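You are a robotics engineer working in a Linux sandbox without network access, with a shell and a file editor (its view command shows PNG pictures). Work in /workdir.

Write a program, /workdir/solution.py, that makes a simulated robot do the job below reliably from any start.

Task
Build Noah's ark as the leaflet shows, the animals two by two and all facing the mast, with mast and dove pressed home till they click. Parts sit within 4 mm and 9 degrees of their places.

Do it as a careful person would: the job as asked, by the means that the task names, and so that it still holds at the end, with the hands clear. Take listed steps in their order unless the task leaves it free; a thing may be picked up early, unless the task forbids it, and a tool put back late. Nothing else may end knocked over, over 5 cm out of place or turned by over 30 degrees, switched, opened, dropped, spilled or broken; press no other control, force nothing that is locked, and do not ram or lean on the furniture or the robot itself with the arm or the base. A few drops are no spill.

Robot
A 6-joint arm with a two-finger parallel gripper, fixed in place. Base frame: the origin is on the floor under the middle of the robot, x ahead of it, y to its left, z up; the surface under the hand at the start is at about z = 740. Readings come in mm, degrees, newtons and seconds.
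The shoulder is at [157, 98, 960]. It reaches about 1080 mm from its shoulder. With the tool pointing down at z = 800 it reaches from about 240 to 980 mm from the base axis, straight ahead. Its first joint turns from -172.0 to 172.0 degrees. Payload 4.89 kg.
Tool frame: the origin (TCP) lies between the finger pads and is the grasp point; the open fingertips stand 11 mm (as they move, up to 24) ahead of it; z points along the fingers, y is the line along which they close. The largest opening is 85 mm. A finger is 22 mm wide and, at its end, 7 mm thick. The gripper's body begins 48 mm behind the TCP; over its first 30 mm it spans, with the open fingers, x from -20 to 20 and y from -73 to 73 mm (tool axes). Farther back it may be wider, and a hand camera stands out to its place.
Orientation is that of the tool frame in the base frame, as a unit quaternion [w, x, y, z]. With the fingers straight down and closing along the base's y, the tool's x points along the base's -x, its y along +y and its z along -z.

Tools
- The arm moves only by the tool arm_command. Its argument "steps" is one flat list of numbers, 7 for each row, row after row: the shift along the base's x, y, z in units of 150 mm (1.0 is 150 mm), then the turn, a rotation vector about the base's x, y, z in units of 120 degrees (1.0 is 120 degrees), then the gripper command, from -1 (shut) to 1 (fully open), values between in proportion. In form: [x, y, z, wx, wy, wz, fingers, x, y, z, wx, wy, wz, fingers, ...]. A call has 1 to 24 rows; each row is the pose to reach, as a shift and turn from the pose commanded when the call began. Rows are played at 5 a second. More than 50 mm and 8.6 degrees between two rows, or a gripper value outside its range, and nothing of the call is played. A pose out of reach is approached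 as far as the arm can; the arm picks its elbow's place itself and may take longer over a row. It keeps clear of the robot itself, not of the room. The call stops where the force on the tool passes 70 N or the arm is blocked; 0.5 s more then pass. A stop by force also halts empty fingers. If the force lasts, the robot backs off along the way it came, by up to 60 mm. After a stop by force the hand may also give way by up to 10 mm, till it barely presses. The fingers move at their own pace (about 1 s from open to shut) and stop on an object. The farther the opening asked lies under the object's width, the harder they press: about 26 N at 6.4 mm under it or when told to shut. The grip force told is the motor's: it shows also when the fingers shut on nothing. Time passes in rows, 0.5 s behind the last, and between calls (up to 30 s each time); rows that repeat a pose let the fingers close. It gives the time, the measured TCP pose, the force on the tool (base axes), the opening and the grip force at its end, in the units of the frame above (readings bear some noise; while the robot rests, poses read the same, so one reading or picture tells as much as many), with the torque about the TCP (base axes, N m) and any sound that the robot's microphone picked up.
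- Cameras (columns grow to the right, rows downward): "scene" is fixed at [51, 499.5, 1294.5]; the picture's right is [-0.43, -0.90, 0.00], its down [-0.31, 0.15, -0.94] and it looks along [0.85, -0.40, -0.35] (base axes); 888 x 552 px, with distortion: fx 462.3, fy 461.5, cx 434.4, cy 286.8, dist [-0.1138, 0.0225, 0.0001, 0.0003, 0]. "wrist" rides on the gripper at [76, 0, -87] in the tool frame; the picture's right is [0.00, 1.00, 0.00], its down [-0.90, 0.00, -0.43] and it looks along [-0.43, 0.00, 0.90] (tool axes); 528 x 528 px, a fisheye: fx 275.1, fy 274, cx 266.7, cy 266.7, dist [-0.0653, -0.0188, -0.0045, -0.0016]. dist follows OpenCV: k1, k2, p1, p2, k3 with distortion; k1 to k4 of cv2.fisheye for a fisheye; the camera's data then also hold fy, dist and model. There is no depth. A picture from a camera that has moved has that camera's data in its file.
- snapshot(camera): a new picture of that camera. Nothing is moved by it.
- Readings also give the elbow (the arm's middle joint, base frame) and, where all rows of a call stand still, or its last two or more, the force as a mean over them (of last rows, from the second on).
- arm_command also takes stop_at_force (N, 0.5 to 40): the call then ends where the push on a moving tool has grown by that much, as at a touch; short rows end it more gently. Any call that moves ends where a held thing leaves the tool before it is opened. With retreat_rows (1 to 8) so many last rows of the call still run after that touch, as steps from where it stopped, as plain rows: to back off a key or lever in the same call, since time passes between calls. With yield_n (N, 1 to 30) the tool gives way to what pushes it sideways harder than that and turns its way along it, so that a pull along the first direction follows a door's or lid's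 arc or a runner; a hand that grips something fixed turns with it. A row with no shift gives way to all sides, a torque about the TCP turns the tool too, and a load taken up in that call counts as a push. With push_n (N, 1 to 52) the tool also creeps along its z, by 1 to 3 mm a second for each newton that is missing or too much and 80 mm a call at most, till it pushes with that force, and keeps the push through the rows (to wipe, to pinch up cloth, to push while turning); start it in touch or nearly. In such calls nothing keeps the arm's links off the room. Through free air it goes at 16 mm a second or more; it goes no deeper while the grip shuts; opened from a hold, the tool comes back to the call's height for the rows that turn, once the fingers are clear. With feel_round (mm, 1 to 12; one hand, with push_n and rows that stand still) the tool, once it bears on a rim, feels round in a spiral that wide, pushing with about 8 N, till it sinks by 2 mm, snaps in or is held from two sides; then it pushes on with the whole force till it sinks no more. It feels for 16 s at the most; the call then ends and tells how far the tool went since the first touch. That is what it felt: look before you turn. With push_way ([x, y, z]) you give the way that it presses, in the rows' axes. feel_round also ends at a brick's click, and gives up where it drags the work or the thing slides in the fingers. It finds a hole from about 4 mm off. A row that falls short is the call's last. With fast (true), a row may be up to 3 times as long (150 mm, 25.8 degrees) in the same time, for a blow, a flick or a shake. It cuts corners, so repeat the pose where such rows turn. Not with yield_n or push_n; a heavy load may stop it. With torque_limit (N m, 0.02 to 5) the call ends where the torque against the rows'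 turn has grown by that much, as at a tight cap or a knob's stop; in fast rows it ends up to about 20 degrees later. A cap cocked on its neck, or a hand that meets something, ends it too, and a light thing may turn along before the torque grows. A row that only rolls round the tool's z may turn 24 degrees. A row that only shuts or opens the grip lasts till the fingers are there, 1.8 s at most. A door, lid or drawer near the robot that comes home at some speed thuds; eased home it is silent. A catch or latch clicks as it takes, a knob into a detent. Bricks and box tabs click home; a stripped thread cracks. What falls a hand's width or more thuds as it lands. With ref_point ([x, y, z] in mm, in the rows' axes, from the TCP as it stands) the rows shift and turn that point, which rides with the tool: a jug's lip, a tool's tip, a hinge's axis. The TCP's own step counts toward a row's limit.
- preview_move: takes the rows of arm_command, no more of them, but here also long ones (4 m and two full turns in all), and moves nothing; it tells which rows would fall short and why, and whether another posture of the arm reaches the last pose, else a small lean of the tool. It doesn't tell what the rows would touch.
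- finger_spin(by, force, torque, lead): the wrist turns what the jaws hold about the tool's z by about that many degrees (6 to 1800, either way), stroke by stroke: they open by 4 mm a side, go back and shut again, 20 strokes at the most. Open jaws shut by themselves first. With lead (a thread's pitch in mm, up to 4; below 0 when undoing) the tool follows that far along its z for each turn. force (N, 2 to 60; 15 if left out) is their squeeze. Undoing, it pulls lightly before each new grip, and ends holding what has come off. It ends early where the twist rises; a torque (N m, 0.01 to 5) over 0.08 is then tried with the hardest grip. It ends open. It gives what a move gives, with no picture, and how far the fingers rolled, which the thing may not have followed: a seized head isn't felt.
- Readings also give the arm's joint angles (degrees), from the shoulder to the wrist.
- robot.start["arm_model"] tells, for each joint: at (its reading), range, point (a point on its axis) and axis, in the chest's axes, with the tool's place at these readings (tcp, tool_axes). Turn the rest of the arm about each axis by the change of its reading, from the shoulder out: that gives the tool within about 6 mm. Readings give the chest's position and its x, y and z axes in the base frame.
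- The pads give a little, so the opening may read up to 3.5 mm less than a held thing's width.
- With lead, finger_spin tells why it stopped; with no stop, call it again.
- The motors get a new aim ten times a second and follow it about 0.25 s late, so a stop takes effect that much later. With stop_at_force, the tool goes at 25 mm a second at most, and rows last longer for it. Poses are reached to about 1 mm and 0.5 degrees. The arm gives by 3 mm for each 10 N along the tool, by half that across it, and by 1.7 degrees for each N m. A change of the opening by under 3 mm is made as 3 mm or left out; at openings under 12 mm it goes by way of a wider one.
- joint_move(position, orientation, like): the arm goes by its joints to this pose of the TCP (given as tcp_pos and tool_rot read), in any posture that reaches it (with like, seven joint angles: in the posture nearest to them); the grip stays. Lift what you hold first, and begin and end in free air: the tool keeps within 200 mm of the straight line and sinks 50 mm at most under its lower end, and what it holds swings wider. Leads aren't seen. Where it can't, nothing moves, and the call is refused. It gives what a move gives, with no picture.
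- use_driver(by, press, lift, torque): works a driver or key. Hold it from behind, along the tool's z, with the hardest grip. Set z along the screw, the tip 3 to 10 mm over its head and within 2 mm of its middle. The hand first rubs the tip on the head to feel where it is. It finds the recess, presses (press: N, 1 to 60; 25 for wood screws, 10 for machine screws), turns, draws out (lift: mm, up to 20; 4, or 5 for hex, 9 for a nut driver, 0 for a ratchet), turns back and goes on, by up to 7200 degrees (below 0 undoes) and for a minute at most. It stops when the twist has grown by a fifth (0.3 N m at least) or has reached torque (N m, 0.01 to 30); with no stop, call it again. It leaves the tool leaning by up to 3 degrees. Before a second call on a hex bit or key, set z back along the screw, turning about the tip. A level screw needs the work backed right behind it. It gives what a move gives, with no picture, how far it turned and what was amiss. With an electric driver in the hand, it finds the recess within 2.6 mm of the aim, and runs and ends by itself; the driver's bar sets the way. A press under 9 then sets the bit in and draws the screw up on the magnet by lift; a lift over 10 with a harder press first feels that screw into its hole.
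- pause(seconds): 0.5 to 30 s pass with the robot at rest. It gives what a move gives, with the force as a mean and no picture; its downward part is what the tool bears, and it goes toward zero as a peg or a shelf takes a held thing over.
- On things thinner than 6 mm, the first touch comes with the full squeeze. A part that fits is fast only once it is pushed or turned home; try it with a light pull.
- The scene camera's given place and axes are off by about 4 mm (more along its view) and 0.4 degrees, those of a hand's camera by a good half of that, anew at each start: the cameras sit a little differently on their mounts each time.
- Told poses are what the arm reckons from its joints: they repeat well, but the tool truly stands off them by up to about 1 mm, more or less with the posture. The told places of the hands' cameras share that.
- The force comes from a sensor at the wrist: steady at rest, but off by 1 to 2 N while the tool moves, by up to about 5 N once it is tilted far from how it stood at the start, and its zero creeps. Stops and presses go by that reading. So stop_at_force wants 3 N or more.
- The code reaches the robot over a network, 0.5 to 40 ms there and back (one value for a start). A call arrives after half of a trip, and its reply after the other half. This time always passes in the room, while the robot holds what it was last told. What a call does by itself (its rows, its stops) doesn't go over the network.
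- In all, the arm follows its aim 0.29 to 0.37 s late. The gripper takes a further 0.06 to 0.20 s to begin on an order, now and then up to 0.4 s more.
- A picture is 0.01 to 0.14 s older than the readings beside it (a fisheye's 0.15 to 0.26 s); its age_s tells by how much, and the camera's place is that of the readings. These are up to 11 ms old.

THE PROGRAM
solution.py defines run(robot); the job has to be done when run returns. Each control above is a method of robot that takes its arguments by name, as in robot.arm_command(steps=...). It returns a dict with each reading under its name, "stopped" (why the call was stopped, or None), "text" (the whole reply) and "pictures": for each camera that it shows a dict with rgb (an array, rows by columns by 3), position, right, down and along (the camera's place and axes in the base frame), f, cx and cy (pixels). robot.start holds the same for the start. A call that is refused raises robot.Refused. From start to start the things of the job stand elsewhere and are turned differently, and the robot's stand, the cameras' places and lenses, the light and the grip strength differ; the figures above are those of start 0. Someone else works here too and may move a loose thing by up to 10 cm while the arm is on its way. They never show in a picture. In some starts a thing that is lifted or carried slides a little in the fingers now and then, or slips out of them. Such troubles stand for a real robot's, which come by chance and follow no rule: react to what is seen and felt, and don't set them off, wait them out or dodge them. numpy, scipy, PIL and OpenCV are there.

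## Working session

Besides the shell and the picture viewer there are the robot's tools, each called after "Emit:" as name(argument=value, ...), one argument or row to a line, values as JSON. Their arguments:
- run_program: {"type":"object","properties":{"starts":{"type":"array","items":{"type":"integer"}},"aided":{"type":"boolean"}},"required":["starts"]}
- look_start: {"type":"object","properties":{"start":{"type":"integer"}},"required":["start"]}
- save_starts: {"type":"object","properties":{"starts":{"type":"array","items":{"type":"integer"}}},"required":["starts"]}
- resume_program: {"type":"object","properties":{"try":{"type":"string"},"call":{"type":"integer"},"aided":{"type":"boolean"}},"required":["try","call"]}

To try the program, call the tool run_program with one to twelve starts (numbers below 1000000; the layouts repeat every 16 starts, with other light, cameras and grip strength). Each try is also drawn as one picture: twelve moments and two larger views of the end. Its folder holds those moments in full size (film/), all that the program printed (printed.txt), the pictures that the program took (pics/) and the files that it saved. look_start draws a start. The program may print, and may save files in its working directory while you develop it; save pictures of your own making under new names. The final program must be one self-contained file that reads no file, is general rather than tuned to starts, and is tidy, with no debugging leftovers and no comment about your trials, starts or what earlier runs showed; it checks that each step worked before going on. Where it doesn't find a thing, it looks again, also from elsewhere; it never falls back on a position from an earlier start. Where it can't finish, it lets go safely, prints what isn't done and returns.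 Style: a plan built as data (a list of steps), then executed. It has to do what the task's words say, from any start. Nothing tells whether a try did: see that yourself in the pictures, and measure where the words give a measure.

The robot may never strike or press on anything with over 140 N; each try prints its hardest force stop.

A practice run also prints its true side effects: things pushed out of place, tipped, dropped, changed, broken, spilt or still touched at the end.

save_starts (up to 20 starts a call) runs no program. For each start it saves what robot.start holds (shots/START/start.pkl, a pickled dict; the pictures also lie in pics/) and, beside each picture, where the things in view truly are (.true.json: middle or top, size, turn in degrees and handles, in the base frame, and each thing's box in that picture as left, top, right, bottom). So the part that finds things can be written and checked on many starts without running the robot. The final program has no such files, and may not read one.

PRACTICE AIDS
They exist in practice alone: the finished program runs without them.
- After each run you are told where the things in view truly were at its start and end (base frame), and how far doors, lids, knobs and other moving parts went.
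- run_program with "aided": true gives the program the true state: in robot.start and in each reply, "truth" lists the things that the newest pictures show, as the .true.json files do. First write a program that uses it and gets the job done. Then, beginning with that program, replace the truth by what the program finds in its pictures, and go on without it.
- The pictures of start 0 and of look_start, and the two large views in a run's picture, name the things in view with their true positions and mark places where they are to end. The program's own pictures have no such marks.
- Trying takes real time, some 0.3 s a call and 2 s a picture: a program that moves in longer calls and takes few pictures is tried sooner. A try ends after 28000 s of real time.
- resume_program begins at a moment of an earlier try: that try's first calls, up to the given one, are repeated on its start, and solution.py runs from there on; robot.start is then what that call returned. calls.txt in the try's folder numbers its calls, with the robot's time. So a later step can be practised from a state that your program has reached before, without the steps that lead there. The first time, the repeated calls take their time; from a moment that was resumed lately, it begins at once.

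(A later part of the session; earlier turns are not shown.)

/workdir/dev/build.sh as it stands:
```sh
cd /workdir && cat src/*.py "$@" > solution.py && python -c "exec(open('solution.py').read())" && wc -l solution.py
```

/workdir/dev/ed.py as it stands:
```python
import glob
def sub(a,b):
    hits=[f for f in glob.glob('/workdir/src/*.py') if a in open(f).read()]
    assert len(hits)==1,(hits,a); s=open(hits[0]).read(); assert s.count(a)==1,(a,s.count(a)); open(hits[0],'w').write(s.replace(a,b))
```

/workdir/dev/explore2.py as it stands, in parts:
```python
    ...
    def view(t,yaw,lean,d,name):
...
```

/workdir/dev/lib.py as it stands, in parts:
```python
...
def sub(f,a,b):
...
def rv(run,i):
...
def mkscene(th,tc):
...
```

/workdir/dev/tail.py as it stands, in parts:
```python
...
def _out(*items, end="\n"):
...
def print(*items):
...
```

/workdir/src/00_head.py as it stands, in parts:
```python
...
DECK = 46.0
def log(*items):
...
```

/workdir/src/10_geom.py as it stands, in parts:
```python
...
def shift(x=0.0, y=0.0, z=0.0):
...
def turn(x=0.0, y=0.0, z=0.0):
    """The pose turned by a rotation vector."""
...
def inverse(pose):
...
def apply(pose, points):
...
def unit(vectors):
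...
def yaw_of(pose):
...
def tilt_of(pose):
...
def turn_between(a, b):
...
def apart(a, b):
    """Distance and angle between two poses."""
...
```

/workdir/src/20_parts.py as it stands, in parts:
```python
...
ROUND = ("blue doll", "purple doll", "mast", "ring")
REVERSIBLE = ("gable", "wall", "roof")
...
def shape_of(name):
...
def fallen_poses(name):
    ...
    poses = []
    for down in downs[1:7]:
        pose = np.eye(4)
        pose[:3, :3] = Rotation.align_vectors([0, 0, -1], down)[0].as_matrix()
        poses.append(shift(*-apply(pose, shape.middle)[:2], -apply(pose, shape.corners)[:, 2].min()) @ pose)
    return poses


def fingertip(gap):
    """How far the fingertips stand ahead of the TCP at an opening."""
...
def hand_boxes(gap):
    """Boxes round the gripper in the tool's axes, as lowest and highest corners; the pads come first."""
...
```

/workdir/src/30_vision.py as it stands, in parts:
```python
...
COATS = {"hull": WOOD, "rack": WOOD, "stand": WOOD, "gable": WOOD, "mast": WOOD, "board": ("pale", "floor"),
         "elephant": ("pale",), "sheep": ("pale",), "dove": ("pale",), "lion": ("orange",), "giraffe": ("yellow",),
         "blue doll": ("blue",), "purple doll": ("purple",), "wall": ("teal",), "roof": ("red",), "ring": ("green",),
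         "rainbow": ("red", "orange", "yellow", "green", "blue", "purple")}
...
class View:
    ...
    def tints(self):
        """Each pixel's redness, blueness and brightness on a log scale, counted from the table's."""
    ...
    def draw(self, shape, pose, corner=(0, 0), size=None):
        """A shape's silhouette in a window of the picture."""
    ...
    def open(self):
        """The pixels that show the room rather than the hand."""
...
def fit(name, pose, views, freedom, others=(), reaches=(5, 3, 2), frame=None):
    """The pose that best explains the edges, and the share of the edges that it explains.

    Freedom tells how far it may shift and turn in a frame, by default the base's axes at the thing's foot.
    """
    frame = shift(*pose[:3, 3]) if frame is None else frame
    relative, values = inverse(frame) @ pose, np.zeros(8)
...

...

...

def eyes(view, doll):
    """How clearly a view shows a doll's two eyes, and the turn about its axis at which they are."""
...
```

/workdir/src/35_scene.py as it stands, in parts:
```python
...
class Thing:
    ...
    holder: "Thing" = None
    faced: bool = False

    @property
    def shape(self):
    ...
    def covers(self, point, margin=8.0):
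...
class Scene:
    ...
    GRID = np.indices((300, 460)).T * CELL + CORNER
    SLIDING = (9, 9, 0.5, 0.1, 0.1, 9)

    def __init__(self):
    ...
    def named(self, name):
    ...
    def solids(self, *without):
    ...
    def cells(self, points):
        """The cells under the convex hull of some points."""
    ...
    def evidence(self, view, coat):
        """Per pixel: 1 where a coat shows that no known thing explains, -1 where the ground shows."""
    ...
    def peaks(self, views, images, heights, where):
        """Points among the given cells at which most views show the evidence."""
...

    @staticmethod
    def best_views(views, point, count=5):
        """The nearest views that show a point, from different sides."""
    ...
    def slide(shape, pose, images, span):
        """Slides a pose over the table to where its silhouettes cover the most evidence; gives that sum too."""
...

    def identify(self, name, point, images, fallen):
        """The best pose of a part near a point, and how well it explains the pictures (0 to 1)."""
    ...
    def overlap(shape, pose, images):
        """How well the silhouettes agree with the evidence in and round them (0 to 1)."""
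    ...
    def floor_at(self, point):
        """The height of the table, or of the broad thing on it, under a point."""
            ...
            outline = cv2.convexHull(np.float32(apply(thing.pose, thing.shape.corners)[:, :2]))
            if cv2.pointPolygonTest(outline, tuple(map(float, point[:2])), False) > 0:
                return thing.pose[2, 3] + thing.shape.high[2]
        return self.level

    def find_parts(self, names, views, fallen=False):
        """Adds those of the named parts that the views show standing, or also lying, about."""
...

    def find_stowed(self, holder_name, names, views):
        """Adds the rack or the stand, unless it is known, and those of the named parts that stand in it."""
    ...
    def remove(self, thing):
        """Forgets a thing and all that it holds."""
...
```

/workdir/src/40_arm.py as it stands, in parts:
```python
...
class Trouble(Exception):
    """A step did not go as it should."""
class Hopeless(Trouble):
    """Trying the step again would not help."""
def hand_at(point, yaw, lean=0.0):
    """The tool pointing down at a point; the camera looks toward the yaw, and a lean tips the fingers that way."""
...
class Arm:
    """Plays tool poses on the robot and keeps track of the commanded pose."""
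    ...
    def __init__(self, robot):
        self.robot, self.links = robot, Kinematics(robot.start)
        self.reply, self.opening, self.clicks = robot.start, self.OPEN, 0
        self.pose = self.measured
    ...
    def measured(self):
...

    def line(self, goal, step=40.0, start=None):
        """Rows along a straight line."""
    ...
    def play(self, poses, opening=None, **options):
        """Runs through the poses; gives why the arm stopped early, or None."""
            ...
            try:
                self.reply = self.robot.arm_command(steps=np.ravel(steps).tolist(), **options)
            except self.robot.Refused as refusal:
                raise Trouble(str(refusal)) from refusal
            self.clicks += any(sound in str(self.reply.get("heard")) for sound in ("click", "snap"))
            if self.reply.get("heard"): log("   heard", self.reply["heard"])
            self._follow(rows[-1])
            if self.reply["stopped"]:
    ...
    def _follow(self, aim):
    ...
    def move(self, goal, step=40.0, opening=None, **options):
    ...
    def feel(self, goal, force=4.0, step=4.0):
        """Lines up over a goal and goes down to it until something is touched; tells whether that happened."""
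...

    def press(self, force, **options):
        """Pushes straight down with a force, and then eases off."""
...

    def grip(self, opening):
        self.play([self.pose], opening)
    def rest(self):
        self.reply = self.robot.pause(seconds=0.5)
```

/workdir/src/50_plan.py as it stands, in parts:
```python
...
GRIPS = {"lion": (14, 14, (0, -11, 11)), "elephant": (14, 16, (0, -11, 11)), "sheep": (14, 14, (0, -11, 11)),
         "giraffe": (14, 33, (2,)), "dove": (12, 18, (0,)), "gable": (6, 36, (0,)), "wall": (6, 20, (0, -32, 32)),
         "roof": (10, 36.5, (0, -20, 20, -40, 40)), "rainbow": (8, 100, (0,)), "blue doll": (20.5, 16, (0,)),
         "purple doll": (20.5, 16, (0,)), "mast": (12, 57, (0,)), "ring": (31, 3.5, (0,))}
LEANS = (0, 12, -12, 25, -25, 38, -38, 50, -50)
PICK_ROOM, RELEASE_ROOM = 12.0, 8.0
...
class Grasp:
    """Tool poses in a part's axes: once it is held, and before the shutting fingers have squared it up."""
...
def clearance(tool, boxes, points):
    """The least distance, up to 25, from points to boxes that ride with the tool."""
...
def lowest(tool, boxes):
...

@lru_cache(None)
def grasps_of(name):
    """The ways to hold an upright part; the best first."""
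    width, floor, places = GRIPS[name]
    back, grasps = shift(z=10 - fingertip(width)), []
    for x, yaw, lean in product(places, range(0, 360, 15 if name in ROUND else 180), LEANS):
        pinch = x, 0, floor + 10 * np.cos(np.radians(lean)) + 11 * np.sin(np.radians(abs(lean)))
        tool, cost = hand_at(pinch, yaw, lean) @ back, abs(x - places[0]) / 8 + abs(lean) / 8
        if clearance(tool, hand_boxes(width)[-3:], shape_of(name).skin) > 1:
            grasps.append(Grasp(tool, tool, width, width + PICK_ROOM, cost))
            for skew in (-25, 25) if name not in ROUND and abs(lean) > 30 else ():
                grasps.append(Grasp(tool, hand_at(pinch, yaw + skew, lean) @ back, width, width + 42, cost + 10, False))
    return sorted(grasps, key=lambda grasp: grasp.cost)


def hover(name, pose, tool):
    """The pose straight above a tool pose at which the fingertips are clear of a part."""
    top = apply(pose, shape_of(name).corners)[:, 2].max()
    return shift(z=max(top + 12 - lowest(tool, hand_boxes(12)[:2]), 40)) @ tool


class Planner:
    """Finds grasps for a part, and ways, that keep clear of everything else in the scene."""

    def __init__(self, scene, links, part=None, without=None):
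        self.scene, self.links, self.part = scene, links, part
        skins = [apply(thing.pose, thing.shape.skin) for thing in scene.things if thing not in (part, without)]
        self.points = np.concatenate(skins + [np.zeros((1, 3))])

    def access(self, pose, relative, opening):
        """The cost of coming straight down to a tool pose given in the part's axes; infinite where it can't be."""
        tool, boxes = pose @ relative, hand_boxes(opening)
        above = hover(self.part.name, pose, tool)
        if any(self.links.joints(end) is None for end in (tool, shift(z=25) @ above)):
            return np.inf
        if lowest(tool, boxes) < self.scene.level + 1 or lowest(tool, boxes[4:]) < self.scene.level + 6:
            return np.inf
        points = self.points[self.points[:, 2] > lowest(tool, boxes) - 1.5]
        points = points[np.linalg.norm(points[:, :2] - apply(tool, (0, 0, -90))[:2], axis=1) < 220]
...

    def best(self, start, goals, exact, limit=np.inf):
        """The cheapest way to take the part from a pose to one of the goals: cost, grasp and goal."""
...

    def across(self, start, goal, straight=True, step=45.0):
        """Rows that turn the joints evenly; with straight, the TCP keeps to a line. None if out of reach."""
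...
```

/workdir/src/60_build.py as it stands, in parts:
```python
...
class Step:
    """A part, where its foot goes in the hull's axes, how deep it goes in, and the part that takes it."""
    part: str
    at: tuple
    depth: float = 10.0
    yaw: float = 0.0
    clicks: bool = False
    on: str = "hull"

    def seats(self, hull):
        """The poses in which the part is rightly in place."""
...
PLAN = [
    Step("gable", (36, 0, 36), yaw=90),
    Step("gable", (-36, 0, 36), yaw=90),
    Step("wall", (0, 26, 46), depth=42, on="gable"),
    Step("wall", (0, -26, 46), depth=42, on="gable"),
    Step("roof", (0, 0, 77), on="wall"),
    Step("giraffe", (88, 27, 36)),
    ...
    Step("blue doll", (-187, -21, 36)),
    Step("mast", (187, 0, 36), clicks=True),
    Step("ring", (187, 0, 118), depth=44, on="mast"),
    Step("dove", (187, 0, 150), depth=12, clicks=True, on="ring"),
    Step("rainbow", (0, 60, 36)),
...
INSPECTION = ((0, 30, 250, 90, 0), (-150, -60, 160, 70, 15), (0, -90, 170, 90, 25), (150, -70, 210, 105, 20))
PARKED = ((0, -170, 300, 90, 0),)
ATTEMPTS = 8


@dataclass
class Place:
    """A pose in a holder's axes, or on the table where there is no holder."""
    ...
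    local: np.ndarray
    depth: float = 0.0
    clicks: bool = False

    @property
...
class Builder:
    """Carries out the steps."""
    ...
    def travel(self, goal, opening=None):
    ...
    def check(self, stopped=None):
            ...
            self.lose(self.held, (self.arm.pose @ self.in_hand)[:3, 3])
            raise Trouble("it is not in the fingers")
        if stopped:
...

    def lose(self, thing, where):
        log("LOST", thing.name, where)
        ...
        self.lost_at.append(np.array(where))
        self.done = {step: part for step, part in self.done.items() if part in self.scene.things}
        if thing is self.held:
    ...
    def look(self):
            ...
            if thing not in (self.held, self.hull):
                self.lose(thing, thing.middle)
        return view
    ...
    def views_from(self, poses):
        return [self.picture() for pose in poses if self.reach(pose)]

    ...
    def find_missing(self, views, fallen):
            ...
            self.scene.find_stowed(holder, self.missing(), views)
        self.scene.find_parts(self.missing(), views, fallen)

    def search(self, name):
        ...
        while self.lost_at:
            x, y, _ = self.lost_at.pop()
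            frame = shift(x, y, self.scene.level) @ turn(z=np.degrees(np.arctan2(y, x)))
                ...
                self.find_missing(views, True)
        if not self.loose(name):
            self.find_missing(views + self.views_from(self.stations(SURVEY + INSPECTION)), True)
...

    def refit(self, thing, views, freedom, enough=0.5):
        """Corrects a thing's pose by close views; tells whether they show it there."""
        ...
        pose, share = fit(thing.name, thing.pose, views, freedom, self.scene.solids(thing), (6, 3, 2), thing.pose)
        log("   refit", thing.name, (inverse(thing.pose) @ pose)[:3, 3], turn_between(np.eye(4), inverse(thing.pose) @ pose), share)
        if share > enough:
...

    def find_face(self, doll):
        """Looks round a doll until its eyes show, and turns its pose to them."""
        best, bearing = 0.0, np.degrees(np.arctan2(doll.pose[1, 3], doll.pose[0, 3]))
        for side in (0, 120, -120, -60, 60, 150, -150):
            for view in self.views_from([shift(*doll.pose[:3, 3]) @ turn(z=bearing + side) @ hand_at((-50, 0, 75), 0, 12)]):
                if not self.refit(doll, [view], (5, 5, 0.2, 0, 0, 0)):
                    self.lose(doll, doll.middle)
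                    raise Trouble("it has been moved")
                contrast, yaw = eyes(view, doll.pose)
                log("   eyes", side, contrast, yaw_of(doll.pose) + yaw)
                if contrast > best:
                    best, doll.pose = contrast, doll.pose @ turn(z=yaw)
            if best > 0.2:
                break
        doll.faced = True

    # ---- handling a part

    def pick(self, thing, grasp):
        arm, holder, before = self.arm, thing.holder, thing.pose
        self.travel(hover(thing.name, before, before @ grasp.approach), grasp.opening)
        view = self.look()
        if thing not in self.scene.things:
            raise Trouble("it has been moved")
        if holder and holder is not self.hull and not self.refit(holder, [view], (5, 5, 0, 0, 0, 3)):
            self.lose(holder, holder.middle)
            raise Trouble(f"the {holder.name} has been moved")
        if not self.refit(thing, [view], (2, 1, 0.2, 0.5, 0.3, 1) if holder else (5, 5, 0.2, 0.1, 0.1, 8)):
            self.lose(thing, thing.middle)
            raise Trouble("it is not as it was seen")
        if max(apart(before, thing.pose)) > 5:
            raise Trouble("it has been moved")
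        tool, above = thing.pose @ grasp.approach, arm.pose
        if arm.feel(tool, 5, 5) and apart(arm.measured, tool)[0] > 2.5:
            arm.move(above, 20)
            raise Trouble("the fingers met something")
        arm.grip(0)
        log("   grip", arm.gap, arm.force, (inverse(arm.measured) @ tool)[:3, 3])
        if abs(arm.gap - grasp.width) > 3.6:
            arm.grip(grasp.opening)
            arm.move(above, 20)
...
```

```bash
cd /workdir && cp -r src dev/src_009 && cat > dev/e1.py <<'EOF'
exec(open('/workdir/dev/ed.py').read())
# ---- rests
sub('''@lru_cache(None)
def fallen_poses(name):
    """The ways other than upright in which a part can lie, with its middle over the origin; the steadiest first."""''','''def unrolled(name, pose):
    """A pose with a round part that is lying down rolled until its y is level."""
    lying = name in ROUND and abs(pose[2, 2]) < 0.9
    return pose @ turn(z=np.degrees(np.arctan2(pose[2, 1], pose[2, 0]))) if lying else pose


@lru_cache(None)
def rests_of(name):
    """The ways in which a part can rest with its middle over the origin: upright, then the steadiest others."""''')
sub('''    for down in downs[1:7]:''','''    for down in downs[:7]:''')
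sub('''        poses.append(shift(*-apply(pose, shape.middle)[:2], -apply(pose, shape.corners)[:, 2].min()) @ pose)''',
    '''        pose = shift(*-apply(pose, shape.middle)[:2], -apply(pose, shape.corners)[:, 2].min()) @ pose
        poses.append(unrolled(name, pose))''')
# ---- identify
s=open('/workdir/src/35_scene.py').read()
a=s.index('    def identify('); b=s.index('    @staticmethod\n    def overlap')
s=s[:a]+'''    def guesses(self, name, point, images, fallen):
        """The likeliest poses of a part near a point."""
        shape, tries, poses = shape_of(name), [], []
        for rest in rests_of(name)[:None if fallen else 1]:
            upright = abs(rest[2, 2]) > 0.99
            turns = 15 if upright and name in ROUND else 180 if upright and name in REVERSIBLE else 360
            for yaw in range(0, turns, 15):
                pose = shift(*point[:2], self.floor_at(point)) @ turn(z=yaw) @ rest
                tries.append(self.slide(shape, pose, images, max(20.0, shape.radius * 0.7)))
        for _, pose in sorted(tries, key=lambda pair: -pair[0]):
            if len(poses) < (7 if fallen else 3) and all(apart(pose, other)[1] > 40 for other in poses):
                poses.append(self.slide(shape, pose, images, 8.0)[1])
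        return poses

    def judge(self, name, pose, images, fallen):
        """A guess fitted to the pictures: how well it explains them (0 to 1), and the thing."""
        shape, views = shape_of(name), list(images)
        freedom, reaches = (self.TUMBLED, (8, 6, 4, 3, 2)) if fallen else (self.SLIDING, (6, 4, 2))
        pose, share = fit(name, pose, views, freedom, self.solids(), reaches)
        for rest in rests_of(name) if fallen else ():
            settled = self.settled(name, pose, rest)
            if max(apart(settled, unrolled(name, pose))) < 12:
                settled, fair = fit(name, settled, views, self.SLIDING, self.solids(), (3, 2))
                if fair + 0.08 > share:
                    pose, share = settled, fair + 0.08
        quality = (share + self.overlap(shape, pose, images)) / 2
        if COATS[name] == ("pale",):
            shades = np.concatenate([view.tints[view.draw(shape, pose) * images[view] > 0.5, 2] for view in views])
            whiteness = (shades + 0.12).sum() / (len(shades) + 1)
            quality -= np.clip(whiteness if name == "elephant" else -whiteness, 0, 0.12)
        return quality, Thing(name, unrolled(name, pose))

    def settled(self, name, pose, rest):
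        """The pose in which a part lies squarely in one of its rests that is nearest to a pose."""
        middle = apply(pose, shape_of(name).middle)
        return shift(*middle[:2], self.floor_at(middle)) @ turn(z=yaw_of(unrolled(name, pose) @ inverse(rest))) @ rest

'''+s[b:]
s=s.replace('''    SLIDING = (9, 9, 0.5, 0.1, 0.1, 9)
''','''    SLIDING = (9, 9, 0.05, 0, 0, 9)
    TUMBLED = (6, 6, 4, 9, 9, 12)
''')
s=s.replace('''            if cv2.pointPolygonTest(outline, tuple(map(float, point[:2])), False) > 0:
                return thing.pose[2, 3] + thing.shape.high[2]''','''            top = thing.pose[2, 3] + thing.shape.high[2]
            if point[2] > top - 12 and cv2.pointPolygonTest(outline, tuple(map(float, point[:2])), False) > 0:
                return top''')
a=s.index('    def find_parts('); b=s.index('    def find_stowed(')
s=s[:a]+'''    def find_parts(self, names, views, fallen=False, seats=()):
        """Adds those of the named parts that the views show standing about, or also lying about or in their seats."""
        where = self.cells(self.table.corners)
        for thing in self.named("board"):
            where &= 1 - self.cells(apply(thing.pose, thing.shape.corners))
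        for coat in sorted({COATS[name] for name in names}, key=lambda coat: (coat == ("pale",), coat)):
            wanted = [name for name in names if COATS[name] == coat]
            images = {view: self.evidence(view, coat) * view.open for view in views}

            def near(point):
                return {view: images[view] for view in self.best_views(views, point)}

            heights = [8, 25, DECK + 8, DECK + 25] if fallen else [min(shape_of(name).middle[2] for name in wanted)]
            found = [self.judge(seat.name, seat.pose, near(seat.middle), True)
                     for seat in seats if seat.name in wanted and near(seat.middle)]
            for point in islice(self.peaks(views, list(images.values()), heights, where), len(wanted) + 4):
                chosen = near(point)
                if chosen and not any(quality > 0.78 and thing.covers(point) for quality, thing in found):
                    found += [self.judge(name, pose, chosen, fallen)
                              for name in sorted(set(wanted)) for pose in self.guesses(name, point, chosen, fallen)]
            added = []
            for quality, thing in sorted(found, key=lambda pair: -pair[0]):
                alone = all(np.linalg.norm(thing.middle - other.middle) > 22 for other in added)
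                if quality > 0.6 and alone and thing.name in wanted:
                    log("  found", thing.name, thing.middle, yaw_of(thing.pose), thing.pose[2, :3], quality)
                    wanted.remove(thing.name)
                    added.append(thing)
            self.things += added

'''+s[b:]
open('/workdir/src/35_scene.py','w').write(s)
sub('''by default the base's axes at the thing's foot.''','''by default the base's axes at the thing's middle.''')
sub('''frame = shift(*pose[:3, 3]) if frame is None else frame''','''frame = shift(*apply(pose, shape_of(name).middle)) if frame is None else frame''')
# ---- arm
sub('self.reply, self.opening, self.clicks = robot.start, self.OPEN, 0','self.reply, self.opening, self.catches = robot.start, self.OPEN, 0')
sub('''                self.reply = self.robot.arm_command(steps=np.ravel(steps).tolist(), **options)''','''                self.note(self.robot.arm_command(steps=np.ravel(steps).tolist(), **options))''')
sub('''            self.clicks += any(sound in str(self.reply.get("heard")) for sound in ("click", "snap"))
            if self.reply.get("heard"): log("   heard", self.reply["heard"])
''','')
sub('''    def line(self, goal''','''    def note(self, reply):
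        """Keeps a reply, and counts the catches that have been heard to take and not to let go again."""
        self.reply, heard = reply, str(reply.get("heard"))
        self.catches = max(self.catches + heard.count("snap") + heard.count("click") - heard.count("pop"), 0)
        if reply.get("heard"): log("   heard", heard, self.catches)

    def line(self, goal''')
s=open('/workdir/src/40_arm.py').read()
a=s.index('    def press('); b=s.index('    def grip(')
s=s[:a]+'''    def press(self, force):
        """Pushes straight down with a force while giving way to the sides, and then eases off."""
        for push in (force, 1.5):
            self.play([self.pose] * 9, push_n=push, push_way=[0, 0, -1], yield_n=max(push / 9, 1))
            log("   pushed", push, self.reply["wrist_force"], self.measured[:3, 3], self.reply["stopped"])

'''+s[b:]
s=s.replace('self.reply = self.robot.pause(seconds=0.5)','self.note(self.robot.pause(seconds=0.5))')
open('/workdir/src/40_arm.py','w').write(s)
# ---- planner
sub('''LEANS = (0, 12''','''# To turn a fallen part: points to pinch, each with the line along which the fingers close and the width there.
X, Y, Z = np.eye(3)
PINCHES = {"lion": [((0.2, 0, 38), X, 43.5), ((0, 0, 28), Y, 14), ((8, 0, 23.7), Z, 47.5)],
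           "elephant": [((0.4, 0, 31), X, 43), ((0, 0, 30), Y, 14), ((2, 0, 24), Z, 48)],
           "sheep": [((1.4, 0, 31), X, 40), ((0, 0, 26), Y, 14), ((-2, 0, 19.4), Z, 38.7)],
           "giraffe": [((-2.6, 0, 37), X, 30), ((2, 0, 39), Y, 14), ((10, 0, 58), Y, 14)],
           "dove": [((0.2, 0, 25), X, 36), ((0, 0, 26), Y, 12), ((0, 0, 3), X, 19)],
           "gable": [((0, 0, 32), X, 76), ((0, 0, 48), Y, 6), ((0, 0, 36.9), Z, 73.8)],
           "wall": [((x, 0, 19.5), Z, 39) for x in (0, -20, 20)] + [((x, 0, 29), Y, 6) for x in (0, -35, 35)],
           "roof": [((x, 0, 45), Y, 10) for x in (0, -40, 40)]
                   + [((x, 32 * side, 11.3), (0, 0.62 * side, 0.78), 4) for x in (0, -40, 40) for side in (-1, 1)],
           "rainbow": [((x, 0, z), X, 21) for x in (-45.5, 45.5) for z in (58, 30)] + [((0, 0, 113.5), Z, 21)],
           "blue doll": [((0, 0, 22), Y, 20.5)], "purple doll": [((0, 0, 22), Y, 20.5)],
           "mast": [((0, 0, z), Y, 12) for z in (70, 45)] + [((0, 0, 100), Y, 8)],
           "ring": [((0, 0, 10), turn(z=spin)[1, :3], 31) for spin in range(0, 180, 30)]}
LEANS = (0, 12''')
sub('''def hover(name, pose, tool):''','''@lru_cache(None)
def turning_grasps(name, *ups):
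    """The ways to hold a part that keep the fingers off the table whichever of some sides is up; the best first."""
    shape, grasps = shape_of(name), []
    floors = [np.array([[*up, -(shape.corners @ up).min()]] * 3) for up in ups]
    for (point, line, width), sign, roll in product(PINCHES[name], (1, -1), range(0, 360, 9)):
        pinch, boxes = shift(*point), hand_boxes(width)
        pinch[:3, :3] = Rotation.align_vectors(np.multiply(line, sign), Y)[0].as_matrix() @ turn(y=roll)[:3, :3]
        lean = np.degrees(np.arccos((-np.array(ups) @ pinch[:3, 2]).min().clip(-1, 1)))
        for bite, side in product((11, 8, 6, 4, 3, 2, 1.3), (0, 1, -1)) if lean < 60 else ():
            tool = pinch @ shift(side * (11 - bite), 0, bite - fingertip(width))
            if min(lowest(floor @ tool, boxes) for floor in floors) > 1.1:
                if clearance(tool, np.delete(boxes, [0, 1, 5, 6], 0), shape.skin) > 0.4:
                    cost = lean / 8 + 9 / bite + np.linalg.norm(point - shape.middle) / 15
                    grasps.append(Grasp(tool, tool, width, min(width + PICK_ROOM, Arm.OPEN), cost, False))
                    break
    return sorted(grasps, key=lambda grasp: grasp.cost)


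def grasps_between(name, start, end):
    """The ways to take a part from one pose and put it on the table in another."""
    if tilt_of(start) < 30 and tilt_of(end) < 1:
        return grasps_of(name)
    return turning_grasps(name, *(tuple(pose[2, :3].round(3)) for pose in (start, end)))


@lru_cache(None)
def ways_up(name):
    """A part's rests in rows: upright, those from which one move stands it up, and those that take two."""
    rows, left = [rests_of(name)[:1]], rests_of(name)[1:]
    for _ in range(2):
        near = [any(grasps_between(name, rest, other) for other in rows[-1]) for rest in left]
        rows.append([rest for rest, is_near in zip(left, near) if is_near])
        left = [rest for rest, is_near in zip(left, near) if not is_near]
    return rows


def hover(name, pose, tool):''')
s=open('/workdir/src/50_plan.py').read()
a=s.index('    def best('); b=s.index('    def across(')
s=s[:a]+'''    def best(self, start, goals, grasps, limit=np.inf):
        """The cheapest way to take the part from a pose to one of the goals: cost, grasp and goal."""
        choice = limit, None, None
        for grasp in grasps:
            if grasp.cost + 0.5 >= choice[0]:
                break
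            first = grasp.cost + self.access(start, grasp.approach, grasp.opening)
            for goal in goals:
                if first + 0.5 < choice[0]:
                    cost = first + self.access(goal, grasp.tool, grasp.width + RELEASE_ROOM)
                    choice = (cost, grasp, goal) if cost < choice[0] else choice
        return choice

    def free_spots(self, rest, *near):
        """Places on the table with room for the part to rest, those handy to some poses first; each in many turns."""
        scene, size = self.scene, np.linalg.norm(apply(rest, self.part.shape.corners)[:, :2], axis=1).max()
        free = cv2.erode(scene.cells(scene.table.corners), np.ones((17, 17)))
        for thing in scene.things:
            free &= 1 - scene.cells(apply(thing.pose, thing.shape.corners))
        room = cv2.distanceTransform(free, cv2.DIST_L2, 5) * scene.CELL - size
        way = sum(np.linalg.norm(scene.GRID - pose[:2, 3], axis=2) for pose in near)
        reach = np.linalg.norm(scene.GRID - self.links.root[:2], axis=2)
        cost = np.where(room > 8, way - 8 * room.clip(0, 40) + 2 * (abs(reach - 620) - 120).clip(0), np.inf)
        for _ in range(6):
            if cost.min() < np.inf:
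                spot = scene.GRID[np.unravel_index(cost.argmin(), cost.shape)]
                yield [shift(*spot, scene.level) @ turn(z=yaw) @ rest for yaw in range(0, 360, 30)]
                cost[np.linalg.norm(scene.GRID - spot, axis=2) < 70] = np.inf

    def usable(self, pose, grasps):
        return [grasp for grasp in grasps if self.access(pose, grasp.approach, grasp.opening) < np.inf]

    def next_move(self, goals):
        """A grasp and a goal for the part; where no grasp serves both, a free spot from which to grasp it anew."""
        name, start, rows = self.part.name, self.part.pose, ways_up(self.part.name)
        exact = [grasp for grasp in grasps_of(name) if grasp.exact]
        direct, grasp, goal = self.best(start, goals, exact if tilt_of(start) < 30 else [])
        choice = direct - 16, grasp, goal
        for row, rest in ((row, rest) for row, rests in enumerate(rows) for rest in rests):
            grasps = self.usable(start, exact if self.part.holder else grasps_between(name, start, rest)) if choice[0] > 0 else []
            for spots in self.free_spots(rest, start, *goals[:1]) if grasps else ():
                for spot in spots:
                    there, grasp, _ = self.best(start, [spot], grasps, choice[0])
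                    if grasp and row:
                        later = [grasp for other in rows[row - 1] for grasp in grasps_between(name, rest, other)]
                        onward = self.best(spot, [spot], sorted(later, key=lambda grasp: grasp.cost), choice[0] - there)
                    else:
                        onward = self.best(spot, goals, exact, choice[0] - there) if grasp and goals else (0, grasp)
                    if onward[1]:
                        choice = there + onward[0], grasp, spot
                if choice[1]:
                    break
            if choice[1] or tilt_of(start) < 30:
                break
        return choice[1:]

'''+s[b:]
open('/workdir/src/50_plan.py','w').write(s)
EOF
python dev/e1.py && cat > dev/t17.py <<'EOF'
exec(open('/workdir/dev/lib.py').read())
for n in PINCHES:
    t=time.time(); rows=ways_up(n)
    print(n,len(rests_of(n)),[[r[2,:3].round(2).tolist() for r in row] for row in rows[1:]],round(time.time()-t,2))
EOF
timeout 200 python dev/t17.py | sed 's/0\.0,/0,/g; s/, /,/g'
```

```text
lion 7 [[[0,-1.0,0.0],[0,1.0,0.0],[1.0,0,0.08],[-0.99,0,0.11]],[[0.12,0,-0.99],[-0.6,0,-0.8]]] 0.63
elephant 7 [[[0,-1.0,0.0],[0,1.0,0.0],[1.0,0,0.09],[-1.0,0,-0.07]],[[0.09,0,-1.0],[0.55,0,-0.83]]] 0.58
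sheep 7 [[[0,-1.0,0.0],[0,1.0,0.0],[1.0,0,0.02],[-1.0,0,0.1]],[[0.04,0,-1.0],[0.62,0,-0.79]]] 0.69
giraffe 6 [[[0,-1.0,0.0],[0,1.0,0.0],[-1.0,0,0.07],[1.0,0,-0.01]],[[0.86,0,-0.52]]] 0.57
dove 7 [[[-0.1,-0.98,-0.15],[-0.1,0.98,-0.15],[0.94,0,0.34],[-0.95,0,0.32]],[[-0.56,0,-0.83],[0.94,0,-0.33]]] 0.55
gable 7 [[[0,-1.0,0.0],[0,1.0,0.0],[1.0,0,0.0],[-1.0,0,0.0]],[[0.62,0,-0.78],[-0.62,0,-0.78]]] 0.73
wall 6 [[[-1.0,0,0.0],[1.0,0,0.0]],[[0,-1.0,0.0],[0,1.0,0.0],[-0,0,-1.0]]] 0.89
roof 6 [[[-1.0,0,0.0],[1.0,0,0.0]],[[0,0.78,-0.62],[0,-0.78,-0.62],[-0,0,-1.0]]] 1.4
rainbow 7 [[[0,-1.0,0.0],[0,1.0,0.0]],[[1.0,0,-0.08],[-1.0,0,-0.08],[0.85,0,-0.52],[-0.85,0,-0.52]]] 1.01
blue doll 3 [[[1.0,0,0.0]],[[-0,0,-1.0]]] 0.17
purple doll 3 [[[1.0,0,0.0]],[[-0,0,-1.0]]] 0.17
mast 3 [[[1.0,0,0.0]],[[-0,0,-1.0]]] 0.31
ring 3 [[[1.0,-0,0.0]],[[-0,0,-1.0]]] 0.39
```

```bash
cd /workdir && cat > dev/e2.py <<'EOF'
exec(open('/workdir/dev/ed.py').read())
sub('''    """A part, where its foot goes in the hull's axes, how deep it goes in, and the part that takes it."""
    part: str
    at: tuple
    depth: float = 10.0
    yaw: float = 0.0
    clicks: bool = False
    on: str = "hull"
''','''    """A part and its place."""
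    part: str
    at: tuple  # where its foot goes, in the hull's axes
    yaw: float = 0.0
    on: str = "hull"  # what has to be in place before it
    rim: float = 10.0  # how much higher it stands just beside its place
    depth: float = 10.0  # how far it has to come straight down
    catches: int = 0  # how many catches have to hold afterwards
''')
sub('Step("wall", (0, 26, 46), depth=42, on="gable")','Step("wall", (0, 26, 46), on="gable", rim=19, depth=42)')
sub('Step("wall", (0, -26, 46), depth=42, on="gable")','Step("wall", (0, -26, 46), on="gable", rim=19, depth=42)')
sub('Step("roof", (0, 0, 77), on="wall")','Step("roof", (0, 0, 77), on="wall", rim=0)')
sub('Step("mast", (187, 0, 36), clicks=True)','Step("mast", (187, 0, 36), catches=1)')
sub('depth=44, on="mast")','on="mast", rim=44, depth=44, catches=1)')
sub('depth=12, clicks=True, on="ring")','on="ring", rim=12, depth=12, catches=2)')
sub('''    depth: float = 0.0
    clicks: bool = False
''','''    rim: float = 0.0
    depth: float = 0.0
    catches: int = 0
''')
sub('return [self.picture() for pose in poses if self.reach(pose)]','''return [self.look() for pose in poses if self.reach(pose)]

    def views_round(self, point):
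        frame = shift(*point[:2], self.scene.level) @ turn(z=np.degrees(np.arctan2(point[1], point[0])))
        return self.views_from([frame @ hand_at(row[:3], *row[3:]) for row in AROUND])''')
sub('''PARKED = ((0, -170, 300, 90, 0),)
''','''PARKED = ((0, -170, 300, 90, 0),)
# The same about any point of the table, with x away from the robot.
AROUND = ((20, -50, 190, 100, 0), (-70, 0, 190, 0, 5), (20, 50, 190, -100, 0))
# Where a part that is caught on a rim is tried next: along and across the fingers.
PROBES = ((0, 0), (0, 0), (1.5, 0), (-1.5, 0), (0, 1.5), (0, -1.5), (3, 0), (-3, 0))
''')
sub('''        self.scene.find_parts(self.missing(), views, fallen)''','''        seats = [Thing(step.part, step.seats(self.hull.pose)[0]) for step in PLAN if fallen and step not in self.done]
        self.scene.find_parts(self.missing(), views, fallen, seats)''')
s=open('/workdir/src/60_build.py').read()
def cut(a,b,new):
    global s
    i=s.index(a); j=s.index(b,i) if b else len(s); s=s[:i]+new+s[j:]
cut('            x, y, _ = self.lost_at.pop()','        if not self.loose(name):','''            point = self.lost_at.pop(0)
            if self.missing():
                views += self.views_round(point)
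                self.find_missing(views, True)
''')
cut('    def refit(','        log("   refit"','''    def refit(self, thing, views, freedom=(5, 5, 0, 0, 0, 3), enough=0.5):
        """Corrects a thing's pose by close views; tells whether they show it there."""
        freedom = (*freedom[:5], 0 if thing.name in ROUND and abs(thing.pose[2, 2]) > 0.9 else freedom[5])
        pose, share = fit(thing.name, thing.pose, views, freedom, self.scene.solids(thing), (6, 3, 2))
''')
cut('    def find_face(',None,'''    def find_face(self, doll):
        """Looks round a doll until its eyes show, and turns its pose to them; tells whether they did."""
        best, bearing = 0.0, np.degrees(np.arctan2(doll.pose[1, 3], doll.pose[0, 3]))
        for side in (0, 70, 135, -70, -135):
            frame = shift(*doll.pose[:3, 3]) @ turn(z=bearing + side)
            for view in self.views_from([frame @ hand_at((-50, 0, 75), 0, 12 * (abs(side) < 90))]):
                if doll not in self.scene.things or not self.refit(doll, [view]):
                    self.lose(doll)
                    raise Trouble("it has been moved")
                contrast, yaw = eyes(view, doll.pose)
                log("   eyes", side, contrast, yaw_of(doll.pose) + yaw)
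                if contrast > best:
                    best, doll.pose = contrast, doll.pose @ turn(z=yaw)
            if best > 0.2:
                break
        return best > 0.1

    # ---- handling a part

    def pick(self, thing, grasp):
        arm, holder, before = self.arm, thing.holder, thing.pose
        self.travel(hover(thing.name, before, before @ grasp.approach), grasp.opening)
        view = self.look()
        if thing not in self.scene.things or not self.refit(holder or thing, [view], (5, 5, 0, 0, 0, 8)):
            self.lose(thing if holder in (None, self.hull) else holder)
            raise Trouble("it is not where it was seen")
        if max(apart(before, thing.pose)) > 5:
            raise Trouble("it has been moved")
        tool, above = thing.pose @ grasp.approach, arm.pose
        if arm.feel(tool, 5, 5) and apart(arm.measured, tool)[0] > 2.5:
            log("   met", arm.force, arm.measured[:3, 3] - tool[:3, 3])
            arm.move(above, 20)
            self.lose(thing)
            raise Trouble("the fingers met something")
        arm.grip(0)
        log("   grip", arm.gap, grasp.width, arm.force, (inverse(arm.measured) @ tool)[:3, 3])
        if arm.gap < 2.5 or abs(arm.gap - grasp.width) > 2.5 + grasp.width / 10:
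            arm.grip(grasp.opening)
            arm.move(above, 20)
            self.lose(thing)
            raise Trouble("the fingers missed it")
        self.in_hand = shift(*(inverse(arm.measured) @ tool)[:3, 3] * (1, 0, 1)) @ inverse(grasp.tool)
        stowed = holder not in (None, self.hull)
        self.came_from = Place(holder, inverse(holder.pose) @ thing.pose, 17, 17) if stowed else None
        self.held, self.grasp, thing.holder = thing, grasp, None
        self.check(arm.move(shift(z=25) @ arm.pose, 8))

    def weigh_up(self, view):
        """Looks whether the part has turned in the fingers; a mere slide is left to touch."""
        name, pose, others = self.held.name, view.tool @ self.in_hand, self.scene.solids(self.held)
        frame = shift(*view.tool[:3, 3]) @ turn(z=yaw_of(view.tool))
        slid, share = max((fit(name, shift(z=-slide) @ pose, [view], (0.1, 0.3, 4, 0.2, 0.2, 0.3), others, frame=frame)
                           for slide in (0, 6, 12)), key=lambda pair: pair[1])
        turned, better = fit(name, slid, [view], (4, 0.3, 6, 0.2, 10, 0.3), others, (10, 6, 4, 2), frame)
        change = inverse(frame) @ turned @ inverse(pose) @ frame
        log("   in hand", slid[2, 3] - pose[2, 3], share, change[:3, 3], turn_between(np.eye(4), change), better, share < min(0.7, better - 0.12))
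        if share < min(0.7, better - 0.12):
            self.in_hand = inverse(view.tool) @ turned

    def tool_for(self, pose, above=0.0):
        return shift(z=above) @ pose @ inverse(self.in_hand)

    def height_over(self, place):
        return (self.arm.measured @ self.in_hand)[2, 3] - place.pose[2, 3]

    def put(self, place):
        """Puts the held part in a place and lets go of it; a catch that lets go at that is pressed home again."""
        arm, thing = self.arm, self.held
        self.line_up(place)
        for _ in range(5):
            self.lower(place)
            arm.grip(arm.gap + RELEASE_ROOM)
            arm.rest()
            if arm.catches >= place.catches:
                break
            arm.grip(0)
        else:
            arm.grip(arm.gap + RELEASE_ROOM)
        self.held, thing.pose, thing.holder = None, place.pose, place.holder
        if not place.holder:
            self.check(arm.move(arm.pose @ shift(z=-15), 8))
        self.check(arm.move(hover(thing.name, thing.pose, arm.pose), 15))

    def line_up(self, place):
        """Brings the held part over a place, and looks at both."""
        for _ in range(3):
            self.travel(self.tool_for(place.pose, place.depth + 25))
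            view = self.look()
            self.weigh_up(view)
            if not place.holder or self.refit(place.holder, [view], enough=0.6):
                return
            self.find_hull_again()
        raise Trouble("its place is not to be seen")

    def lower(self, place):
        """Lowers the held part until it is home, feeling for the way in."""
        arm = self.arm
        for x, y in PROBES:
            aim = shift(*unit(arm.pose[:2, 0]) * x + arm.pose[:2, 1] * y) @ self.tool_for(place.pose, -4)
            touched = arm.feel(aim)
            log("   feel", x, y, touched, arm.force, (inverse(place.pose) @ arm.measured @ self.in_hand)[:3, 3])
            self.check()
            if not place.holder:
                return
            before = np.inf
            while 2 < self.height_over(place) < before - 1:
                before = self.height_over(place)
                arm.press(8)
                log("   ease", arm.force, (inverse(place.pose) @ arm.measured @ self.in_hand)[:3, 3], turn_between(aim, arm.measured))
                self.check()
            if self.height_over(place) > max(4, place.rim / 2.5) + place.catches:
                self.sound(place)
                self.line_up(place)
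                continue
            for force in (26, 34):
                if arm.catches < place.catches:
                    arm.press(force)
                    self.check()
            if arm.catches >= place.catches:
                return
            self.check(arm.move(shift(z=5) @ arm.pose))
        self.check(arm.move(self.tool_for(place.pose, place.depth + 25), 10))
        raise Trouble("it does not go home")

    def sound(self, place):
        """Measures how far the part has slid down in the fingers by standing it on the rim beside its place."""
        arm = self.arm
        above = shift(z=place.rim + 4) @ arm.measured
        beside = shift(*6.5 * place.pose[:3, 0]) @ above
        self.check(arm.play(arm.line(above, 8) + [above] * 2 + arm.line(beside, 4, above)))
        if arm.feel(shift(z=-place.rim - 12) @ beside):
            slide = self.height_over(place) - place.rim
            log("   sounded", slide)
            self.in_hand = shift(*-slide * arm.pose[2, :3]) @ self.in_hand
        self.check(arm.move(shift(z=10) @ arm.pose, 8))

    def let_go(self):
        """Puts the held part back where it was stowed, or down on a free spot."""
        if self.came_from:
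            with suppress(Trouble):
                self.put(self.came_from)
        if self.held:
            planner, up = self.planner(), (self.arm.pose @ self.in_hand)[2, :3]
            rest = max(rests_of(self.held.name), key=lambda pose: pose[2, :3] @ up)
            for spots in planner.free_spots(rest, self.arm.pose):
                for spot in sorted(spots, key=lambda pose: apart(self.tool_for(pose), self.arm.pose)[1]):
                    if self.held and planner.access(spot, inverse(self.in_hand), self.grasp.opening) < np.inf:
                        with suppress(Trouble):
                            self.put(Place(None, spot))

    # ---- the steps

    def in_place(self, step, thing, views):
        """Whether some views show a part in the step's place; it takes more than one to tell its height."""
        seen = self.refit(thing, views, (1, 1, 3 * (len(views) > 1), 1, 1, 1.5), 0.45)
        x, y, z = apply(inverse(self.hull.pose), thing.pose[:3, 3]) - step.at
        angle = min(apart(seat, thing.pose)[1] for seat in step.seats(self.hull.pose))
        log("   placed", thing.name, np.array([x, y, z]), angle)
        return seen and np.hypot(x, y) < 3.5 and z < 5 and (tilt_of(thing.pose) if thing.name in ROUND else angle) < 7

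    def choose(self, step):
        """The next move toward a step: its part to its place, or that part or a neighbour to a free spot."""
        parts, seats = self.loose(step.part), step.seats(self.hull.pose)
        for thing in sorted(parts, key=lambda part: -tilt_of(part.pose) // 20):
            goals = seats
            if "doll" in thing.name and not thing.faced and tilt_of(thing.pose) < 10:
                thing.faced = self.find_face(thing) or thing.turned
                thing.turned = True
                goals = seats if thing.faced else [thing.pose @ turn(z=spin) for spin in (180, 130, -130, 90, -90)]
            grasp, goal = self.planner(thing).next_move(goals)
            if any(goal is seat for seat in seats):
                return thing, grasp, Place(self.hull, inverse(self.hull.pose) @ goal, step.rim, step.depth, step.catches)
            if grasp:
                return thing, grasp, Place(None, goal)
        return self.make_room(parts[0])

    def make_room(self, part):
        """A move that takes away a neighbour which keeps the hand from a part."""
        gaps = {thing: np.linalg.norm(thing.middle - part.middle) for thing in self.scene.things
                if thing.name in GRIPS and not thing.holder and thing is not part}
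        for thing in sorted(gaps, key=gaps.get):
            grasp, goal = self.planner(thing).next_move([]) if gaps[thing] < 110 else (None, None)
            if grasp:
                return thing, grasp, Place(None, goal)
        raise Hopeless("there is no way to grasp it")

    def advance(self, step):
        """Makes one move toward a step, and counts the step as done once its part is seen in place."""
        self.search(step.part)
        thing, grasp, place = self.choose(step)
        log(thing.name, "t", self.arm.reply["t"], "grasp", grasp.tool[:3, 3], grasp.width, grasp.cost, place.pose[:3, 3], place.pose[2, :3], bool(place.holder))
        self.pick(thing, grasp)
        self.put(place)
        if place.holder:
            if not self.in_place(step, thing, [self.look()]):
                thing.pose = place.pose
                if not self.in_place(step, thing, self.views_round(thing.middle)):
                    self.lose(thing)
                    raise Trouble("it does not sit right")
            self.done[step] = thing

    def carry_out(self, step):
        for _ in range(ATTEMPTS):
            if step in self.done or any(other.part == step.on and other not in self.done for other in PLAN):
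                return
            try:
                self.advance(step)
            except Trouble as trouble:
                print(f"{step.part}: {trouble}")
                if self.held:
                    self.let_go()
                if isinstance(trouble, Hopeless):
                    return

    def inspect(self):
        """Looks the ark over; steps whose parts are not in place, or not held fast, count as undone again."""
        views = self.views_from(self.stations(INSPECTION))
        self.refit(self.hull, views)
        for step, thing in list(self.done.items()):
            if not self.in_place(step, thing, self.scene.best_views(views, thing.middle)):
                print(f"{step.part}: it is out of place")
                self.lose(thing)
        for step in [step for step in PLAN if step in self.done and step.catches > self.arm.catches][-1:]:
            print(f"{step.part}: a catch has let go")
            del self.done[step]


def run(robot):
    builder = Builder(robot)
    try:
        builder.survey()
        for _ in range(ROUNDS):
            for step in PLAN:
                builder.carry_out(step)
            builder.inspect()
            if len(builder.done) == len(PLAN):
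                break
        builder.reach(*builder.stations(PARKED))
    except Trouble as trouble:
        print(f"Stopped: {trouble}")
    undone = [step.part for step in PLAN if step not in builder.done]
    print("Not in place: " + ", ".join(undone) if undone else "The ark is built.")
''')
cut('    def lose(','        self.done = {step','''    def lose(self, thing, where=None):
        """Forgets a thing, and notes where to look for it."""
        if thing in self.scene.things:
            log("LOST", thing.name, thing.middle if where is None else where)
            self.scene.remove(thing)
            self.lost_at.append(thing.middle if where is None else where)
''')
s=s.replace('self.lose(thing, thing.middle)','self.lose(thing)').replace('ATTEMPTS = 8','ATTEMPTS, ROUNDS = 12, 3')
open('/workdir/src/60_build.py','w').write(s)
sub('''    faced: bool = False
''','''    faced: bool = False
    turned: bool = False
''')
EOF
python dev/e2.py && cat > dev/drop.py <<'EOF'


import random
ROUNDS = 1
DROP = dict(p=0.4, only=None)
_line_up, _R, _DROPPED = Builder.line_up, [], set()
def _lu(self, place):
    if not _R: _R.append(random.Random(int(self.hull.pose[0, 3] * 1000)))
    R, robot, key = _R[0], self.arm.robot, tuple(place.local[:3, 3].round())
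    if place.holder is not self.hull or key in _DROPPED: return _line_up(self, place)
    _DROPPED.add(key)
    if R.random() > (DROP["only"].get(self.held.name, DROP["p"]) if DROP["only"] else DROP["p"]): return _line_up(self, place)
    play, arm = self.arm.play, self.arm
    def bad(poses, opening=None, **kw):
        del arm.play
        k = R.randrange(max(1, len(poses)))
        first = max(0, k - 12)
        if first: play(poses[:first])
        rows = (poses + poses[-1:] * 5)[first:k + 4]; o = arm.pose
        steps = [[*(p[:3, 3] - o[:3, 3]) / 150, *turn_between(o, p) / 120, -1 if i + first < k else 2 * (arm.gap + 5) / 85 - 1] for i, p in enumerate(rows)]
        arm.note(robot.arm_command(steps=np.ravel(steps).tolist())); arm._follow(rows[-1])
        log("DROPPED", self.held.name, k, len(poses))
        play(arm.line(shift(z=30) @ arm.pose), arm.gap + 3); arm.grip(0)
        if arm.gap > 2.5: return "still held"
    arm.play = bad
    return _line_up(self, place)
Builder.line_up = _lu
def print(*items):
    _out("!!", *items)
    if items[0][0].isupper(): builtins.print(*items)
EOF
sh dev/build.sh dev/tail.py dev/drop.py && cat > dev/t18.py <<'EOF'
exec(open('/workdir/dev/lib.py').read())
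for run,ids,name in (('008_start2',(51,52,53),'lion'),('009_start10',(71,72,73),'ring'),('009_start6',None,'roof'),('009_start8',None,'blue doll'),('009_start12',None,'sheep')):
    if ids is None:
        import re
        L=open(f'/workdir/runs/{run}/log.txt').read(); L=L[L.index('not in the fingers'):]; ids=[int(x) for x in re.findall(r'#(\d+)',L)[:3]]
    vs=[rv(run,i) for i in ids]; d=vs[0].d; sc=mkscene(d['things'],d['table']); t=time.time()
    sc.find_parts([name],vs,True); t1=time.time(); th=sc.things[-1]
    st=[s for s in PLAN if s.part==name][-1]
    g,goal=Planner(sc,K,th).next_move(st.seats(sc.things[0].pose))
    print(name,round(t1-t,1),round(time.time()-t1,1),g and (g.width,round(g.cost,1),goal[:3,3],goal[2,:3]))
EOF
timeout 300 python dev/t18.py
```

```text
1839 solution.py
  found lion [520.07, 225.16, 760.18] 99.69 [1.0, 0.0, 0.08] 0.95
lion 6.2 1.0 (14, np.float64(6.7), array([595.24, 204.86, 740.  ]), array([0., 0., 1.]))
  found ring [821.05, -198.61, 748.01] -2.13 [0.0, -0.0, 1.0] 1.02
ring 1.3 0.4 (31, 0.0, array([846.22, 120.97, 858.01]), array([ 0., -0.,  1.]))
  found roof [1083.74, 54.31, 760.43] -68.92 [-0.0, 0.78, -0.62] 0.91
roof 3.4 2.4 None
  found blue doll [784.9, -404.73, 750.14] -42.81 [1.0, -0.0, 0.0] 0.94
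blue doll 1.6 1.0 (20.5, np.float64(8.6), array([ 725., -325.,  740.]), array([0., 0., 1.]))
  found sheep [459.39, 494.09, 759.29] 86.93 [0.04, -0.0, -1.0] 0.88
sheep 6.7 1.4 (40, np.float64(9.7), array([422.32, 415.  , 779.15]), array([ 0.04,  0.  , -1.  ]))
```

```bash
cd /workdir && cat > dev/e3.py <<'EOF'
exec(open('/workdir/dev/ed.py').read())
sub('''cost, False))
                    break''','''cost, False))
                    for skew in (-25, 25) if name not in ROUND and width < 15 and lean > 30 else ():
                        askew = shift(*point) @ turn(*skew * np.array(ups[0])) @ shift(*np.negative(point)) @ tool
                        grasps.append(Grasp(tool, askew, width, width + 42, cost + 10, False))
                    break''')
EOF
python dev/e3.py && timeout 300 python dev/t18.py | grep -A1 roof | cut -c1-150; sh dev/build.sh dev/tail.py dev/drop.py
```

```text
  found roof [1083.74, 54.31, 760.43] -68.92 [-0.0, 0.78, -0.62] 0.91
roof 3.5 1.8 (4, np.float64(21.1), array([968.25, 102.05, 794.  ]), array([-1.,  0.,  0.]))
  found blue doll [784.9, -404.73, 750.14] -42.81 [1.0, -0.0, 0.0] 0.94
1842 solution.py
```

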